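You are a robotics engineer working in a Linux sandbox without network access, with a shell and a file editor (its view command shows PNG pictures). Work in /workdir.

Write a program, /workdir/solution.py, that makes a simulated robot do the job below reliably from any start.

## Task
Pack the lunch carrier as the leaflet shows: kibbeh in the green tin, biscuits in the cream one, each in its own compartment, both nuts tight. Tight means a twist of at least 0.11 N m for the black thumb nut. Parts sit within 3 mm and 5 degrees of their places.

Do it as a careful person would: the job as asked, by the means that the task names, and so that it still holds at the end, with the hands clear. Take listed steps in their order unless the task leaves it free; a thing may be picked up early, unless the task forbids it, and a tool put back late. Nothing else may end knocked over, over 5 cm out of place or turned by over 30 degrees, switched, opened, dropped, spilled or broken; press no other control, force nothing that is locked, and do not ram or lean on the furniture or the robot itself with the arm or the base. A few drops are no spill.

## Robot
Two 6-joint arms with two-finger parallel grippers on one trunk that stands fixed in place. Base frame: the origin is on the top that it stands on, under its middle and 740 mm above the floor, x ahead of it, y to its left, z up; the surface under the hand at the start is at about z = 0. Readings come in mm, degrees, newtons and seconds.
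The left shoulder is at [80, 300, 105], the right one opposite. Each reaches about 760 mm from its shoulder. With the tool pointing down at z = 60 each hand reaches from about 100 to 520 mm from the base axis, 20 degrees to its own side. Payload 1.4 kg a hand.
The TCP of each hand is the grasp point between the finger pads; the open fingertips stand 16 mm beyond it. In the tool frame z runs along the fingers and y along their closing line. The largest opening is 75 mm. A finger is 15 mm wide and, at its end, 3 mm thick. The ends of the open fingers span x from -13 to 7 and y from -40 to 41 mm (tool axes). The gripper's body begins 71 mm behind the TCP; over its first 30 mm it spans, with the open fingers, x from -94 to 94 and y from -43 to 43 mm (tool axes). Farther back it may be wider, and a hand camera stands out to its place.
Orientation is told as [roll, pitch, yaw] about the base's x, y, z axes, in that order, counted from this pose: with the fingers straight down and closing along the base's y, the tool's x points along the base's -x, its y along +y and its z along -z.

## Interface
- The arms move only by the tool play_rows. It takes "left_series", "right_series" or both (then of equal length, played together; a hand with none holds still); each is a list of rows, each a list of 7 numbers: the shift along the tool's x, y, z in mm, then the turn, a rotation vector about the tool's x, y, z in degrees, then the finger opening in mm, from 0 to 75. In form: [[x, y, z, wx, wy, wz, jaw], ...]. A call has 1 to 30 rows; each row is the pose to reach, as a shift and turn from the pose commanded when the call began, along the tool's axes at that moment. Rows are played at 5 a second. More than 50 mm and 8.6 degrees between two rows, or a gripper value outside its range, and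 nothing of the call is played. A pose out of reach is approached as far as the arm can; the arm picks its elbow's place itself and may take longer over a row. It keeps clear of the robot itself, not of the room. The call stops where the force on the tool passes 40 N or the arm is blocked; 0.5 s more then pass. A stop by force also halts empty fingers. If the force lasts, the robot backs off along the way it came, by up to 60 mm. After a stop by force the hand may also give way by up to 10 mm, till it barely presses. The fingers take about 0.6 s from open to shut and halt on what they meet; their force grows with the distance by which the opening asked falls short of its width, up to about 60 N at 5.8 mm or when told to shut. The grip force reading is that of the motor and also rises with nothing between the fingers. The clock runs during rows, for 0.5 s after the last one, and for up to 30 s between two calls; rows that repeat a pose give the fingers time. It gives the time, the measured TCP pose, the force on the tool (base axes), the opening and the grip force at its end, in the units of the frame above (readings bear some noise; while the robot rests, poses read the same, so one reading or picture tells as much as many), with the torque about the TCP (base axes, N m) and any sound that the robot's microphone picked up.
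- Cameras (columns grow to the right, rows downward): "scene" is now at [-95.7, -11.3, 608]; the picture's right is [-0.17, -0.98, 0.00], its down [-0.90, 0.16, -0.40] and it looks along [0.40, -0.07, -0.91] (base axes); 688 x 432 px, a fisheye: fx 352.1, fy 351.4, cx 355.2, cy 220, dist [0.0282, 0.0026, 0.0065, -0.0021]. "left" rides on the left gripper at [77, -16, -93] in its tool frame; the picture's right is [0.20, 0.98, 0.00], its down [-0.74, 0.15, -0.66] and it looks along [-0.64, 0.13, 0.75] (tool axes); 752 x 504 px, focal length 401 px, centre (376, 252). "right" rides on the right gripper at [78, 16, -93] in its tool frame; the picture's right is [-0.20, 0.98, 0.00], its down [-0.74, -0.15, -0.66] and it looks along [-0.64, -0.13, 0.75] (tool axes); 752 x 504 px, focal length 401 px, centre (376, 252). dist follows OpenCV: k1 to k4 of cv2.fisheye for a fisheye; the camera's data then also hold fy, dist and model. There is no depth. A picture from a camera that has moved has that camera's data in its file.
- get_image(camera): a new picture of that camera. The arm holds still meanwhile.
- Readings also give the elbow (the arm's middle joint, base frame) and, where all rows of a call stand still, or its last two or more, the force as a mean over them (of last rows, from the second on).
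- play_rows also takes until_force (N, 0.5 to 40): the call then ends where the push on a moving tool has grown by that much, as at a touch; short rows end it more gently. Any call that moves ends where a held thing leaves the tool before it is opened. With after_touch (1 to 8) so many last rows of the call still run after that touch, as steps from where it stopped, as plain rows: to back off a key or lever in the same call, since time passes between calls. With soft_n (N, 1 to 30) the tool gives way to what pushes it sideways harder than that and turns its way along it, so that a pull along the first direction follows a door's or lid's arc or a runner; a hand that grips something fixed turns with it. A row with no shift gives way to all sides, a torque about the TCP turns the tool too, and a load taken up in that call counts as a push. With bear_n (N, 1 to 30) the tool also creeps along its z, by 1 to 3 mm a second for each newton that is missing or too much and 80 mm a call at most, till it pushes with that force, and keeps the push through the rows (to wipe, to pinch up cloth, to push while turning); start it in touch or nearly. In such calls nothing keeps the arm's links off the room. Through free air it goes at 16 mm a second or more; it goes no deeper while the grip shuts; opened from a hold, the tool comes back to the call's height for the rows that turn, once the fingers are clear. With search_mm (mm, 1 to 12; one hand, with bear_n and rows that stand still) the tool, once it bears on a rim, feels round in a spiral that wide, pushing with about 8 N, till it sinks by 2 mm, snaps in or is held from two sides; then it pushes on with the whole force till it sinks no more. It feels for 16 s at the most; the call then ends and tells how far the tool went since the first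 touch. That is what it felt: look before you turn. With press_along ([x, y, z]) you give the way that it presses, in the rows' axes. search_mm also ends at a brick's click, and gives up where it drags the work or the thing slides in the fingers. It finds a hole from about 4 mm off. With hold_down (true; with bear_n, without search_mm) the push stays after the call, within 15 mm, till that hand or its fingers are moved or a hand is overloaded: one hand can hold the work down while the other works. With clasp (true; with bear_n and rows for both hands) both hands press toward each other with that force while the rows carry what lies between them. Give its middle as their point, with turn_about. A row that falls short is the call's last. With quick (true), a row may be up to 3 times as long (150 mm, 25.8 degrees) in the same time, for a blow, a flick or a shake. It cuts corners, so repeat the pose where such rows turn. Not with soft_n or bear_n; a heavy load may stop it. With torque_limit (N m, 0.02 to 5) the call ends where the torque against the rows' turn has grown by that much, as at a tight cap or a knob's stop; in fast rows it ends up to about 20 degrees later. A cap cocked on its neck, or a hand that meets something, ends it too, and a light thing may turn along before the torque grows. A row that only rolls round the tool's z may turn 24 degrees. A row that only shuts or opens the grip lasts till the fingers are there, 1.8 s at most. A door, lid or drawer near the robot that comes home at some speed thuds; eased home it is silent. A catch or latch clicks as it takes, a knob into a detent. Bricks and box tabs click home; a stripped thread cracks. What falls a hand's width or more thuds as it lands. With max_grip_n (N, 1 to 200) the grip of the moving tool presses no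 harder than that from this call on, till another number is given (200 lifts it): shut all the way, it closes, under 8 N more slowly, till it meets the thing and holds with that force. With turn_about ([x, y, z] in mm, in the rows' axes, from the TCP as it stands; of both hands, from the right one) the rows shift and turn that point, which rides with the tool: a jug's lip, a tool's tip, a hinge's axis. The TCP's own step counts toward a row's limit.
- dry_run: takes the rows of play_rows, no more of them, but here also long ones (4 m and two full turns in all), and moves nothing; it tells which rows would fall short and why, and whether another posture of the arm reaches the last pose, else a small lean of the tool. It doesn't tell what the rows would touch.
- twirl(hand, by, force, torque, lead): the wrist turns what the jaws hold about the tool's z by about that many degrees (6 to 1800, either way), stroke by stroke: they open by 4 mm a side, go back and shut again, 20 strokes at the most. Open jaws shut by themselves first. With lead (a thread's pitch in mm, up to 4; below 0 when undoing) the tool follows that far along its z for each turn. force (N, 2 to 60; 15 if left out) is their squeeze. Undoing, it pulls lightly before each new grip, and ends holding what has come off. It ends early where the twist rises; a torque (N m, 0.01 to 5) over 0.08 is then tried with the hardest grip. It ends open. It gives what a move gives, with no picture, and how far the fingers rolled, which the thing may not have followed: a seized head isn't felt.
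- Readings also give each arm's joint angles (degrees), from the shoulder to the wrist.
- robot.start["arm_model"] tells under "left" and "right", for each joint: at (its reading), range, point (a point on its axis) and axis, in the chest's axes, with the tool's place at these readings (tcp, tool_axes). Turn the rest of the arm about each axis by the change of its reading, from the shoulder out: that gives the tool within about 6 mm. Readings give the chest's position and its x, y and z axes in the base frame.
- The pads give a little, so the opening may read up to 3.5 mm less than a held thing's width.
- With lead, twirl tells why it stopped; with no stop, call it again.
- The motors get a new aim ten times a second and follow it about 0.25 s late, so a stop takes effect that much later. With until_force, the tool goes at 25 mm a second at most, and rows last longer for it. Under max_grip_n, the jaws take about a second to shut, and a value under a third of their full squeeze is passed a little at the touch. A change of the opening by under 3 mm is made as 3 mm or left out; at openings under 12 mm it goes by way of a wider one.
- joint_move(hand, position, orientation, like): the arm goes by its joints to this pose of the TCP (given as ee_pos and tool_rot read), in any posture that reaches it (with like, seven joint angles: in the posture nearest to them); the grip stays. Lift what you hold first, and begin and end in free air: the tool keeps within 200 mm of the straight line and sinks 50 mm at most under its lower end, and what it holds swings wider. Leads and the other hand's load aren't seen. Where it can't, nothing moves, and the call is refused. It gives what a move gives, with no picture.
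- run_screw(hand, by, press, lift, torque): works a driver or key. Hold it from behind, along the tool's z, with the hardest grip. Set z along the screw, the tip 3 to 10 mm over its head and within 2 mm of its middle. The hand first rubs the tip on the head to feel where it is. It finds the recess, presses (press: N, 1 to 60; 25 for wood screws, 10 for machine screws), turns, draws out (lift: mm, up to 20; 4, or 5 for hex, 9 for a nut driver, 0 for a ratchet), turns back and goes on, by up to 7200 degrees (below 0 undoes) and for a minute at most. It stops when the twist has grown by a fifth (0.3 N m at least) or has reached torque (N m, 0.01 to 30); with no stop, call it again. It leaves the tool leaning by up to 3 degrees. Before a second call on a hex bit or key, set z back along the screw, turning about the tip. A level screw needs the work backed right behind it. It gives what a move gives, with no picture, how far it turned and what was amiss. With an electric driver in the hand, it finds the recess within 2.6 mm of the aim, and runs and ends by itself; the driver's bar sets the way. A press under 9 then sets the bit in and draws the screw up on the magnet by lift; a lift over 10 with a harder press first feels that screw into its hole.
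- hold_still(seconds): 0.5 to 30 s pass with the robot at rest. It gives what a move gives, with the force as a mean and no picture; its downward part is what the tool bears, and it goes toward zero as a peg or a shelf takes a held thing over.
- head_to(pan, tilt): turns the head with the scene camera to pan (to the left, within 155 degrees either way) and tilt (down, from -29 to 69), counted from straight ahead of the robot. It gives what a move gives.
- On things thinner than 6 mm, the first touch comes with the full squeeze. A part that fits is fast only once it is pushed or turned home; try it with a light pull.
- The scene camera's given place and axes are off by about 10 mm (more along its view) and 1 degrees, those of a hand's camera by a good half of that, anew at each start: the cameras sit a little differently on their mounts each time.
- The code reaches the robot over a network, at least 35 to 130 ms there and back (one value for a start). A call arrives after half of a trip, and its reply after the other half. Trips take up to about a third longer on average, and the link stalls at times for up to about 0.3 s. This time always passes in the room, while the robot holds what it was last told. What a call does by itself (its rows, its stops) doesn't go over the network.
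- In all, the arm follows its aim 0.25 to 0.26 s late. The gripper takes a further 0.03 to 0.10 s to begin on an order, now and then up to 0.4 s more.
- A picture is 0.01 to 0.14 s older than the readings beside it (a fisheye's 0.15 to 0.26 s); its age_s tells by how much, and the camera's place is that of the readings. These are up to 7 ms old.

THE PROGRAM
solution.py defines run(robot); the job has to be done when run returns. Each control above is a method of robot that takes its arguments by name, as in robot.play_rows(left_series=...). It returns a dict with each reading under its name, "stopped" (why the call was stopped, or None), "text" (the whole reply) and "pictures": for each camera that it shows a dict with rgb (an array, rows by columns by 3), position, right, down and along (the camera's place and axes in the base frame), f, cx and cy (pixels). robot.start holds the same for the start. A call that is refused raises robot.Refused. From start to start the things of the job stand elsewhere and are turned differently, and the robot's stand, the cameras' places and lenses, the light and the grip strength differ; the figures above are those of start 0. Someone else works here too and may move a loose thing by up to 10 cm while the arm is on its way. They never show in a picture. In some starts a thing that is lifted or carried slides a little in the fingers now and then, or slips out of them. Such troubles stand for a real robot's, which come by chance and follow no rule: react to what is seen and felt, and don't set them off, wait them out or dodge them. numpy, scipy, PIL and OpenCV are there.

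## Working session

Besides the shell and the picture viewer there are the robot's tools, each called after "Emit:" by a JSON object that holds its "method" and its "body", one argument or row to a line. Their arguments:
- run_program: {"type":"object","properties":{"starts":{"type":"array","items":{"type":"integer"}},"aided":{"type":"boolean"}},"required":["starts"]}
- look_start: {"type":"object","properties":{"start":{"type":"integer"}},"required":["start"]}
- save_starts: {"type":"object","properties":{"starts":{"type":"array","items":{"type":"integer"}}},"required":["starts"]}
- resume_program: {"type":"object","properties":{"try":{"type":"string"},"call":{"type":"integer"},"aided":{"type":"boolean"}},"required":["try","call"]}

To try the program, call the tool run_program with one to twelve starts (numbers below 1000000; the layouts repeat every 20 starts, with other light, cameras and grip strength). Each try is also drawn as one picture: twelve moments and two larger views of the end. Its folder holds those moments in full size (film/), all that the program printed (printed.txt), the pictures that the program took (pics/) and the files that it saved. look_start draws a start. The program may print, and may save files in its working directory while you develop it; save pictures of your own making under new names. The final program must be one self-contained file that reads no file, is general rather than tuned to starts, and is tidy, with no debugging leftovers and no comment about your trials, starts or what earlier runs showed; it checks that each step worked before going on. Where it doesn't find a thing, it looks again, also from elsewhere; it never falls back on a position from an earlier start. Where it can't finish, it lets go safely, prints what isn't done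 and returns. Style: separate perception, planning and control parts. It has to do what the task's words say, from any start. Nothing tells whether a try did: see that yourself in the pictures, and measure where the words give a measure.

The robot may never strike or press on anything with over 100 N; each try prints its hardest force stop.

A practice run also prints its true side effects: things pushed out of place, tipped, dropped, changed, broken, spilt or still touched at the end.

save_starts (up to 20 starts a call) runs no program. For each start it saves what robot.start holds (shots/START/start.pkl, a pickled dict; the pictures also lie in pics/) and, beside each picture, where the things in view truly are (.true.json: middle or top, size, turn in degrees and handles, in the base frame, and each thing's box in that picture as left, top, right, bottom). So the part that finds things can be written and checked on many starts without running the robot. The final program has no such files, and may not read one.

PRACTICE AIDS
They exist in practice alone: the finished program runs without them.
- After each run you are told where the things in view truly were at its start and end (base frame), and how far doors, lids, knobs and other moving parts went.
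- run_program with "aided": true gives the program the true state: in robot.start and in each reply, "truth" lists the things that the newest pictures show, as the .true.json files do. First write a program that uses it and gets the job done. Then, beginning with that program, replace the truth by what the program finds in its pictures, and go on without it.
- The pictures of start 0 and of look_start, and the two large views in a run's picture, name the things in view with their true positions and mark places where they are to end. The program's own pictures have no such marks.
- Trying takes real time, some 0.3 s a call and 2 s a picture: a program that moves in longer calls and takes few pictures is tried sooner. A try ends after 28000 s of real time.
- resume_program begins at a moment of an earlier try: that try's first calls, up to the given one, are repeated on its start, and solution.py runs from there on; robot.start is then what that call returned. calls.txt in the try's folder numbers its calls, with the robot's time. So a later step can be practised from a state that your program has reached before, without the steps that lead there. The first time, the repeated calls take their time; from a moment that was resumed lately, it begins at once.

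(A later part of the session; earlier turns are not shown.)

```bash
cd /workdir; wc -l src/*.py; ls exp dev; cat mk.sh
```

```text
   191 src/a_geometry.py
   299 src/b_models.py
   232 src/c_vision.py
   467 src/d_survey.py
   160 src/e_calibration.py
   400 src/f_planning.py
   222 src/g_control.py
   562 src/h_job.py
  2533 total
dev:
acceptstats.py
base0.py
base1.py
bias.py
both.py
cal0.pkl
cal0.py
colourtest.py
core.py
crop.py
dataset.py
devlog.py
dims.py
errfit.py
exparm.py
finger.pkl
finger3.pkl
finger_ba.py
finger_ba2.py
fits.py
grips.py
grips2.py
grips3.py
gripstats.py
handletest.py
head_0.pkl
head_40.pkl
head_runs.pkl
headfix.py
headtest.py
hovers.py
logs.py
matchstats.py
mkresume.py
oldviews.py
plantest.py
relerr.py
relerr1.py
replay.py
selfcol.pkl
selffit.py
selffit2.py
selffit3.py
sheet.py
show.py
showlog.py
snap.py
sub.py
tail.py
tq.sh
tr.sh
tune.py
vantest.py
vernier.py
vis0.py

exp:
common.py
d1.py
e1.py
e10.py
e11.py
e12.py
e13.py
e14.py
e15.py
e16.py
e17.py
e18.py
e2.py
e3.py
e4.py
e5.py
e6.py
e7.py
e8.py
e9.py
f1.py
g1.py
g2.py
g5.py
h1.py
h2.py
#!/bin/bash
# usage: mk.sh [exp/file.py]  -> solution.py with the development tail;  mk.sh final -> without
if [ "$1" = final ]; then cat src/*.py > solution.py; else cat src/*.py dev/tail.py $1 > solution.py; fi
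python -c "import ast;ast.parse(open('solution.py').read())"; python -m pyflakes solution.py 2>/dev/null | head
```

```bash
cd /workdir; cat src/h_job.py
```

```text
# ======================================================================================
# The job: looking about
# ======================================================================================

class Failure(Exception):
    """The job cannot be finished."""


class Astray(Trouble):
    """The carrier is not where it was."""


class Lookout:
    """Moves the cameras about, to find things and to learn the robot's errors."""

    def __init__(self, robot, crew):
        self.robot, self.crew = robot, crew
        self.scene, self.planner = crew.scene, crew.planner
        self.head_error = np.eye(4)

    def head_picture(self):
        blockers = [(MAST, np.eye(4)), (STANDS, np.eye(4))]
        for arm in self.crew.arms.values():
            blockers += [(arm_shape(arm.kinematics, arm.joints), np.eye(4)), (HAND, arm.pose), (finger_shape(75), arm.pose)]
        picture = Picture(self.robot.get_image(camera="scene")["pictures"]["scene"], None, blockers)
        picture.pose = picture.pose @ self.head_error
        return picture

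    def take_stock(self, picture):
        overhead = Overhead(picture)
        self.scene.discover(picture, overhead)
        self.scene.map_clutter(overhead)

    def begin(self):
        """Finds the things roughly, calibrates the arms and the head on the large ones, and finds the rest anew."""
        self.crew.park()
        self.robot.head_to(pan=0, tilt=64)
        self.robot.hold_still(seconds=0.5)
        self.take_stock(self.head_picture())
        if self.scene.carrier is None:
            self.search(FRAME)
        adjustment = Adjustment([arm.calibration for arm in self.crew.arms.values()])
        large = [thing for thing in self.scene.things if not thing.kind.small]
        for arm in self.crew.arms.values():
            shots = []
            for joints, jaw in zip(self.planner.tour(arm.side, arm.joints), itertools.cycle((75, 55, 25))):
                self.crew.go(arm, joints, jaw)
                shots.append(arm.shot())
            arm.calibration.fit_mount(shots)
            if sum(adjustment.observe(arm.calibration, shot, large) for shot in shots) < 4:
                raise Trouble(f"the {arm.side} camera saw too little to be calibrated")
        self.crew.park()
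        picture = self.head_picture()
        self.head_error = head_correction(picture, list(adjustment.anchors))
        picture.pose = picture.pose @ self.head_error
        self.scene.loose = [thing for thing in self.scene.loose if thing in adjustment.anchors]
        self.take_stock(picture)

    def survey(self):
        """Looks over the table with the arms out of the way, and into the carrier if a thing was lost near it."""
        self.crew.park()
        picture = self.head_picture()
        carrier = self.scene.carrier
        carrier.relocate(picture)
        lost = self.scene.lost
        if lost and length((lost.middle - carrier.frame.middle)[:2]) < 170:
            self.search_carrier(lost.kind)
        self.scene.lost = None
        self.take_stock(picture)

    def inspect(self, point, distances=(230, 280)):
        """A hand camera's picture of a point, or None if neither arm can show it."""
        found = self.planner.viewpoint(point, distances, self.crew.joints)
        if found is None:
            return None
        arm = self.crew.arms[found[0]]
        with contextlib.suppress(Trouble), self.crew.attempt(arm, arm.calibration.pose_at(found[1])):
            self.crew.go(arm, found[1], 75)
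            return arm.look()
        return None

    def search_carrier(self, kind):
        """Looks on and in the carrier for a thing that may have fallen there."""
        carrier = self.scene.carrier
        carrier.loosen()
        picture = self.inspect(apply(carrier.frame.pose, [0, 0, carrier.free_seats(kind)[0].pose[2, 3] + 10]))
        if picture and carrier.measure(picture):
            self.scene.discover_on_carrier(picture, kind)
        carrier.loosen()

    def search(self, kind):
        """Looks from one place after another until a missing thing of this kind turns up."""
        lacking = self.scene.lacking(kind)
        for picture in self.outlooks():
            self.scene.discover(picture)
            if self.scene.lacking(kind) < lacking:
                return
        if self.scene.carrier:
            self.search_carrier(kind)
        if self.scene.lacking(kind) == lacking:
            raise Failure(f"a {kind.name} is nowhere to be seen")

    def outlooks(self):
        self.crew.park()
        yield self.head_picture()
        for azimuth in (10, -75):
            for arm in self.crew.arms.values():
                self.crew.lead(arm, np.array([azimuth, *PARKED[1:]]))
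            yield self.head_picture()
        for x, y in sorted(itertools.product((-20, 130, 280, 430), range(-540, 541, 180)), key=lambda p: abs(p[1]) - p[0]):
            picture = self.inspect(np.array([x, y, 10.0]))
            if picture:
                yield picture


# ======================================================================================
# The job: packing
# ======================================================================================

class Packer:
    """Brings the parts to their seats."""

    NUDGES = ((0, 0), (0, 0), (1.5, 0), (-1.5, 0), (0, 1.5), (0, -1.5), (2, 2), (-2, -2), (2, -2), (-2, 2))

    def __init__(self, crew, lookout):
        self.crew, self.lookout = crew, lookout
        self.scene, self.planner = crew.scene, crew.planner
        self.tries = 0
        self.observer = None

    def fill(self, kind, remaining):
        """Packs things of a kind till no more than so many of their seats remain free."""
        for _ in range(8):
            if len(self.scene.carrier.free_seats(kind)) <= remaining:
                return
            self.advance(kind)
        raise Trouble(f"the {kind.name} gets no nearer to its seat")

    def advance(self, kind):
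        """Takes a thing of this kind to its seat, or a step nearer to it; after two failures it is gripped anew."""
        if self.scene.held is None:
            self.fetch(kind)
        for arm in self.crew.arms.values():
            if arm.hold is not None:
                self.tries += 1
                choice = self.planner.seating(arm.side, kind, arm.hold)[1]
                if choice and self.tries % 3:
                    self.seat(arm, *choice)
                else:
                    self.set_down(arm)

    def choose(self, things, joints):
        pick = self.planner.next_pick(things, joints)
        if pick is None:
            for thing in things:
                self.scene.dismiss(thing)
            raise Trouble(f"neither arm can get hold of the {things[0].kind.name}")
        return pick

    def fetch(self, kind):
        handling = HANDLING[kind]
        if not self.scene.loose_ones(kind):
            self.lookout.search(kind)
            return
        pick = self.choose(self.scene.loose_ones(kind), self.crew.joints)
        arm, thing = self.crew.arms[pick.side], pick.thing
        with self.crew.attempt(arm, thing.pose @ pick.grasp):
            self.crew.reach(arm, way_to(thing, pick.grasp)[0], handling.opening)
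        if not self.scene.update(arm.look(), thing):
            raise Trouble(f"the {kind.name} is not where it was")
        pick = self.choose([thing], {arm.side: arm.joints})
        if pick.side == arm.side:
            with self.crew.attempt(arm, thing.pose @ pick.grasp):
                self.take(arm, thing, pick.grasp)

    def take(self, arm, thing, grasp):
        handling = HANDLING[thing.kind]
        _, hovering, planned = way_to(thing, grasp)
        self.crew.reach(arm, hovering)
        if not self.scene.examine(arm.look(), thing, 4 * STEP_DOUBT):
            raise Trouble(f"the {thing.kind.name} has moved")
        _, hovering, gripping = way_to(thing, grasp)
        if apart(planned, gripping, 8, 12):
            raise Trouble(f"the {thing.kind.name} lies otherwise than it seemed")
        if arm.descend(gripping) > 4.5:
            raise Trouble(f"the fingers met something above the {thing.kind.name}")
        if not arm.grip(handling):
            arm.open(handling.opening)
            raise Trouble(f"the fingers missed the {thing.kind.name}")
        self.scene.take(thing)
        arm.hold, self.tries = inverse(grasp), 0
        arm.move(hovering)
        self.check_hold(arm)

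    def check_hold(self, arm):
        """Measures how the thing lies in the fingers, and gives the picture."""
        picture = arm.look()
        held = self.scene.held
        held.pose = arm.pose @ arm.hold
        if not (arm.feels(HANDLING[held.kind]) and self.scene.follow_held(picture, arm.pose)):
            raise Trouble(f"the {held.kind.name} has left the fingers")
        arm.hold = inverse(arm.pose) @ held.pose
        return picture

    def measure_carrier(self, picture):
        if not self.scene.carrier.measure(picture, [self.scene.held] if self.scene.held else []):
            raise Astray("the carrier is not where it was")

    def sight(self, arm):
        """Measures the held part and the carrier, with the other hand's camera too if that looks on."""
        self.measure_carrier(self.check_hold(arm))
        if self.observer:
            picture = self.observer.look()
            picture.blockers += [(finger_shape(round(arm.gap)), arm.pose), (HAND, arm.pose)]
            if not self.scene.cross_check(picture, arm.pose):
                raise Trouble(f"the other hand does not see the {self.scene.held.kind.name} over the carrier")
            arm.hold = inverse(arm.pose) @ self.scene.held.pose

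    def call_observer(self, arm):
        """Brings the other hand to where it sees the posts, and gives it; None if there is no such place."""
        other = self.crew.partner(arm)
        for _ in range(4):
            pose = self.planner.vantage(other.side, arm.joints)
            if pose is not None:
                with contextlib.suppress(Trouble), self.crew.attempt(other, pose):
                    self.crew.lead(other, other.calibration.joints_for(pose), 15)
                    return other
        return None

    def line_up(self, arm, seat, goal, planned):
        """Brings the held part over its seat by sight, and gives the tool's pose with the part seated."""
        for attempt in range(5):
            self.sight(arm)
            if apart(inverse(planned), inverse(arm.hold), 6, 7):
                raise Trouble(f"the {seat.kind.name} has slid in the fingers")
            _, hovering, seated = way_into(self.scene.carrier.frame, seat, goal, arm.hold)
            error = nudge_between(arm.pose, hovering)
            if attempt and length(error[:2]) < 1.5 and length(error[3:]) < 1.0:
                break
            if error[2] > -3:
                arm.move(shift(z=6) @ hovering)
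            arm.descend(hovering, 2.5)
        return seated

    def seat(self, arm, seat, goal):
        carrier, thing, planned = self.scene.carrier, self.scene.held, arm.hold
        carrier.loosen()
        arriving, _, seated = way_into(carrier.frame, seat, goal, planned)
        with self.crew.attempt(arm, seated):
            self.crew.reach(arm, arriving)
            self.observer = None if thing.kind.round or held_across(goal, planned) else self.call_observer(arm)
            for nudge in self.NUDGES:
                seated = shift(*carrier.frame.pose[:3, :2] @ nudge) @ self.line_up(arm, seat, goal, planned)
                arriving = shift(z=7) @ arm.pose
                if self.insert(arm, seat, seated):
                    break
                arm.move(arriving)
            else:
                raise Trouble(f"the {thing.kind.name} does not go in")
        self.let_go(arm)
        self.scene.lost = thing
        arm.move(way_to(thing, inverse(thing.pose) @ arm.pose)[1])
        if self.observer:
            carrier.loosen()
        if not carrier.admit((self.observer or arm).look(), seat, thing):
            raise Trouble(f"the {thing.kind.name} does not sit as it should")
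        self.scene.lost = None
        if arriving[2, 3] > arm.pose[2, 3]:
            arm.move(arriving)

    def insert(self, arm, seat, seated):
        """Lowers the held part into its seat and presses it home; False if it is caught on the way."""
        if seat.kind in FOOD:
            return arm.descend(seated, 2.5) < 3
        if seat.kind is not LID:
            started = shift(z=seat.entry - 8 - seat.pose[2, 3]) @ seated
            if arm.descend(started, 2.0) > 2.8 and not (seat.kind is NUT and arm.rub(started)):
                return False
            self.sight(arm)
            local = self.scene.carrier.local(self.scene.held.pose)
            if not seat.has_entered(local) or tilt_of(local) > 8:
                return False
        return seat.kind is NUT or arm.descend(shift(z=-2.5) @ seated, 2.5) < 5.5

    def back_off(self, arm):
        """Lifts the hand straight out of whatever it is in, and finds out whether it still holds its thing."""
        shapes = [(finger_shape(round(arm.gap)), arm.pose)]
        if arm.hold is not None:
            shapes.append((self.scene.held.shape, arm.pose @ arm.hold))
        elif arm.squeeze > 1:
            arm.open(min(arm.gap + 8, 75))
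        tops = [thing.top for thing in self.scene.near(arm.pose[:3, 3], 30, self.scene.held) + [self.scene.lost] if thing]
        height = max(tops, default=30) + 8 - min(shape.lowest(pose) for shape, pose in shapes)
        while height > 0 and arm.kinematics.margin(arm.calibration.joints_for(shift(z=height) @ arm.pose)) < 0:
            height -= 5
        if height > 0:
            arm.rise(height)
        if arm.hold is not None:
            try:
                self.check_hold(arm)
            except Trouble:
                if not arm.feels(HANDLING[self.scene.held.kind]) or arm.squeeze < 1:
                    self.scene.lost, self.scene.held, arm.hold = self.scene.held, None, None

    def let_go(self, arm):
        thing = self.scene.held
        thing.pose = arm.pose @ arm.hold
        thing.doubt = doubt_of([3, 3, 2, 2, 2, 2])
        arm.hold = self.scene.held = None
        arm.open(HANDLING[thing.kind].release)

    def set_down(self, arm):
        """Puts the held thing on a free spot of the table."""
        thing = self.scene.held
        pose = self.planner.stopover(arm.side, thing, arm.hold)[1]
        if pose is None:
            raise Trouble(f"there is no place to put the {thing.kind.name} down")
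        tool = pose @ inverse(arm.hold)
        with self.crew.attempt(arm, tool):
            self.crew.reach(arm, shift(z=45) @ tool)
            self.check_hold(arm)
            tool = shift(z=thing.shape.lowest(pose) - thing.shape.lowest(tool @ arm.hold)) @ tool
            arm.move(shift(z=16) @ tool)
            arm.descend(tool, 2.0)
        self.let_go(arm)
        arm.open(HANDLING[thing.kind].opening)
        self.scene.loose.append(thing)
        arm.move(shift(z=45) @ tool)


# ======================================================================================
# The job: the nuts
# ======================================================================================

class Fastener:
    """Runs the nuts down their posts and tightens them.

    One nut alone would lever the handle over the lid's edge, so the first waits just above its seat till
    the second bears. The torques are those beyond the wrist's friction, in N m; TIGHT is half as much
    again as is asked, and less than it takes to turn the packed carrier on the table.
    """

    PITCH = 1.0
    SNUG, TIGHT = 0.07, 0.17
    NEAR = 1.45

    def __init__(self, crew, packer):
        self.crew, self.packer = crew, packer
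        self.scene, self.planner = crew.scene, crew.planner
        self.turns = collections.Counter()
        self.arm = self.seat = self.threading = self.home = self.lags = None

    @property
    def height(self):
        """How far the nut stands above its seat, going by the turns it was given."""
        return THREAD_START - NUT_SEAT - self.PITCH * self.turns[self.seat]

    @property
    def place(self):
        return self.seat.thing.pose[:3, 3].copy()

    @property
    def grasped(self):
        """The pose of a nut that is in the middle of the fingers."""
        return self.arm.pose @ inverse(self.threading.grasp)

    def tool_at(self, place, yaw):
        return upright(place, yaw) @ self.threading.grasp

    def measure(self, swing=0.0):
        """Finds the nut anew, and tells how far the carrier, which may have swung round it, has turned."""
        carrier = self.scene.carrier
        heading = yaw_of(carrier.frame.pose)
        self.seat.pose = shift(*self.seat.pose[:2, 3], NUT_SEAT + max(self.height, 0))
        carrier.loosen()
        carrier.allow_swing(self.place, swing)
        self.packer.measure_carrier(self.arm.look())
        return wrap(yaw_of(carrier.frame.pose) - heading)

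    @contextlib.contextmanager
    def hand_round(self, seat):
        """Has the open fingers round a nut for the time being."""
        self.scene.carrier.loosen()
        self.seat, self.threading = seat, self.planner.threading(seat.thing)
        if self.threading is None:
            raise Failure("neither arm can turn one of the nuts")
        self.arm = self.crew.arms[self.threading.side]
        with self.crew.attempt(self.arm):
            self.approach()
            yield
        self.arm.rise(26)

    def approach(self):
        """Lowers the open fingers round the nut, and learns how the arm lags at both ends of a stroke."""
        arm, yaws = self.arm, self.threading.yaws
        self.crew.reach(arm, shift(z=26) @ self.tool_at(self.place, yaws[0]), HANDLING[NUT].release + 2)
        self.measure()
        arm.descend(shift(z=10) @ self.tool_at(self.place, yaws[0]), 4.0)
        self.measure()
        self.home = self.place
        if arm.descend(self.tool_at(self.home, yaws[0])) > 3:
            raise Trouble("the fingers do not get round the nut")
        self.lags = []
        for way in (yaws[1:], yaws[-2::-1]):
            arm.sweep([self.tool_at(self.home, yaw) for yaw in way], arm.lag)
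            self.lags.append(arm.lag)
            if apart(arm.command, arm.reading, 5, 1.5):
                raise Trouble("the fingers rub on the carrier")
        self.measure()

    def twist(self, yaws, torque):
        """One stroke there and back; True if the nut resisted with this torque or took the carrier along."""
        reached = self.stroke(yaws, torque)
        self.arm.open(HANDLING[NUT].release)
        self.swing_back()
        return self.measure(6.0 if self.height < self.NEAR else 0.0) < -5 or reached

    def stroke(self, yaws, torque):
        """Grips the nut and turns it through some yaws; True if its twist reached the torque.

        The stroke also draws the light carrier back to where it stood, so that it does not wander.
        """
        arm, start = self.arm, self.place
        if length((self.grasped[:3, 3] - start) * [1, 1, 0.6]) > 1.2:
            arm.move(self.tool_at(start, yaws[0]))
        if not arm.grip(HANDLING[NUT]):
            raise Trouble("the fingers missed the nut")
        gripped = self.grasped
        start[2] = gripped[2, 3]
        angle = yaws[0] - yaws[-1]
        drift = (start - self.home) * [1, 1, 0]
        end = start - unit(drift) * min(length(drift), angle / 40) - UP * self.PITCH * angle / 360
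        poses = [self.tool_at(place, yaw) for place, yaw in zip(np.linspace(start, end, len(yaws)), yaws)]
        try:
            arm.sweep(poses[1:], self.lags[0], torque_limit=torque)
        except Halt as halt:
            if "torque" not in str(halt):
                raise
            return True
        finally:
            self.turns[self.seat] += wrap(yaw_of(gripped) - yaw_of(self.grasped)) / 360
        return False

    def swing_back(self):
        start, first = self.grasped, self.threading.yaws[0]
        angle = wrap(first - yaw_of(start))
        way = np.linspace([*start[:3, 3], first - angle], [*self.place, first], int(abs(angle) / STROKE_STEP) + 3)
        self.arm.sweep([self.tool_at(row[:3], row[3]) for row in way[1:]], self.lags[1])

    def run_down(self, seat, leave=-np.inf):
        """Turns a nut till it stands so far above its seat, or bears on the handle."""
        with self.hand_round(seat):
            self.turn_down(leave)

    def turn_down(self, leave):
        snugs = 0
        while self.height > leave and snugs < (1 if self.height < self.NEAR else 3):
            if self.height < -5:
                raise Failure("a nut turns on and on without bearing")
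            snugs = snugs + 1 if self.twist(self.threading.yaws, self.SNUG) else 0

    def tighten(self, seat, loose):
        """Twists a nut in short, slow strokes till it resists twice in a row; a loose one is run down first.

        Tells whether it was tight already.
        """
        with self.hand_round(seat):
            if loose:
                self.turn_down(-np.inf)
            yielded = resisted = 0
            while resisted < 2:
                if yielded > 15:
                    raise Trouble("a nut does not get tight")
                reached = self.twist(self.threading.yaws[0] - np.arange(0, 22, 3), self.TIGHT)
                yielded, resisted = (yielded, resisted + 1) if reached else (yielded + 1, 0)
        return not loose and yielded == 0


# ======================================================================================
# The job as a whole
# ======================================================================================

class Job:
    PATIENCE = 12

    def __init__(self, robot):
        self.scene = Scene()
        self.crew = Crew(robot, self.scene)
        self.lookout = Lookout(robot, self.crew)
        self.packer = Packer(self.crew, self.lookout)
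        self.fastener = Fastener(self.crew, self.packer)
        self.fastened = False

    def do(self):
        self.persist(self.lookout.begin)
        self.pack()
        self.fasten()
        self.persist(self.crew.park)

    def pack(self):
        seats = self.scene.carrier.seats
        for number, seat in enumerate(seats, 1):
            self.persist(self.packer.fill, seat.kind, sum(later.kind is seat.kind for later in seats[number:]))

    def fasten(self):
        """Tightens the nuts by turns, till one is found to have stayed tight."""
        first, second = (seat for seat in self.scene.carrier.seats if seat.kind is NUT)
        self.persist(self.fastener.run_down, first, Fastener.NEAR)
        self.persist(self.fastener.run_down, second)
        self.persist(self.fastener.tighten, first, True)
        for seat in (second, first) * 3:
            if self.persist(self.fastener.tighten, seat, False):
                self.fastened = True
                return
        raise Failure("each nut comes loose as the other is tightened")

    def persist(self, step, *arguments):
        """Runs a step, and after each trouble recovers and runs it again."""
        for _ in range(self.PATIENCE):
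            try:
                return step(*arguments)
            except Trouble as trouble:
                reason = str(trouble)
                with contextlib.suppress(Trouble):
                    self.recover(trouble)
        raise Failure(reason)

    def recover(self, trouble):
        for arm in self.crew.arms.values():
            self.packer.back_off(arm)
        if self.scene.carrier and (self.scene.held is None or isinstance(trouble, Astray)):
            self.lookout.survey()

    def give_up(self):
        """Puts down what is held, and takes the hands away."""
        for arm in self.crew.arms.values():
            for _ in range(3):
                with contextlib.suppress(Trouble):
                    self.packer.back_off(arm)
                    if arm.hold is not None:
                        self.packer.set_down(arm)
                    self.crew.park(arm.side)
                    break

    def undone(self):
        carrier = self.scene.carrier
        left = [f"{len(carrier.free_seats(kind)) if carrier else kind.count} x {kind.name} not packed"
                for kind in KINDS[1:] if carrier is None or carrier.free_seats(kind)]
        return left + ([] if self.fastened else ["nuts not tightened"])


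def run(robot):
    job = Job(robot)
    try:
        job.do()
    except Failure as failure:
        job.give_up()
        print(f"Stopped, as {failure}. Not done: {', '.join(job.undone()) or 'taking the hands clear'}.")
    else:
        print("The lunch carrier is packed and both nuts are tight.")
```

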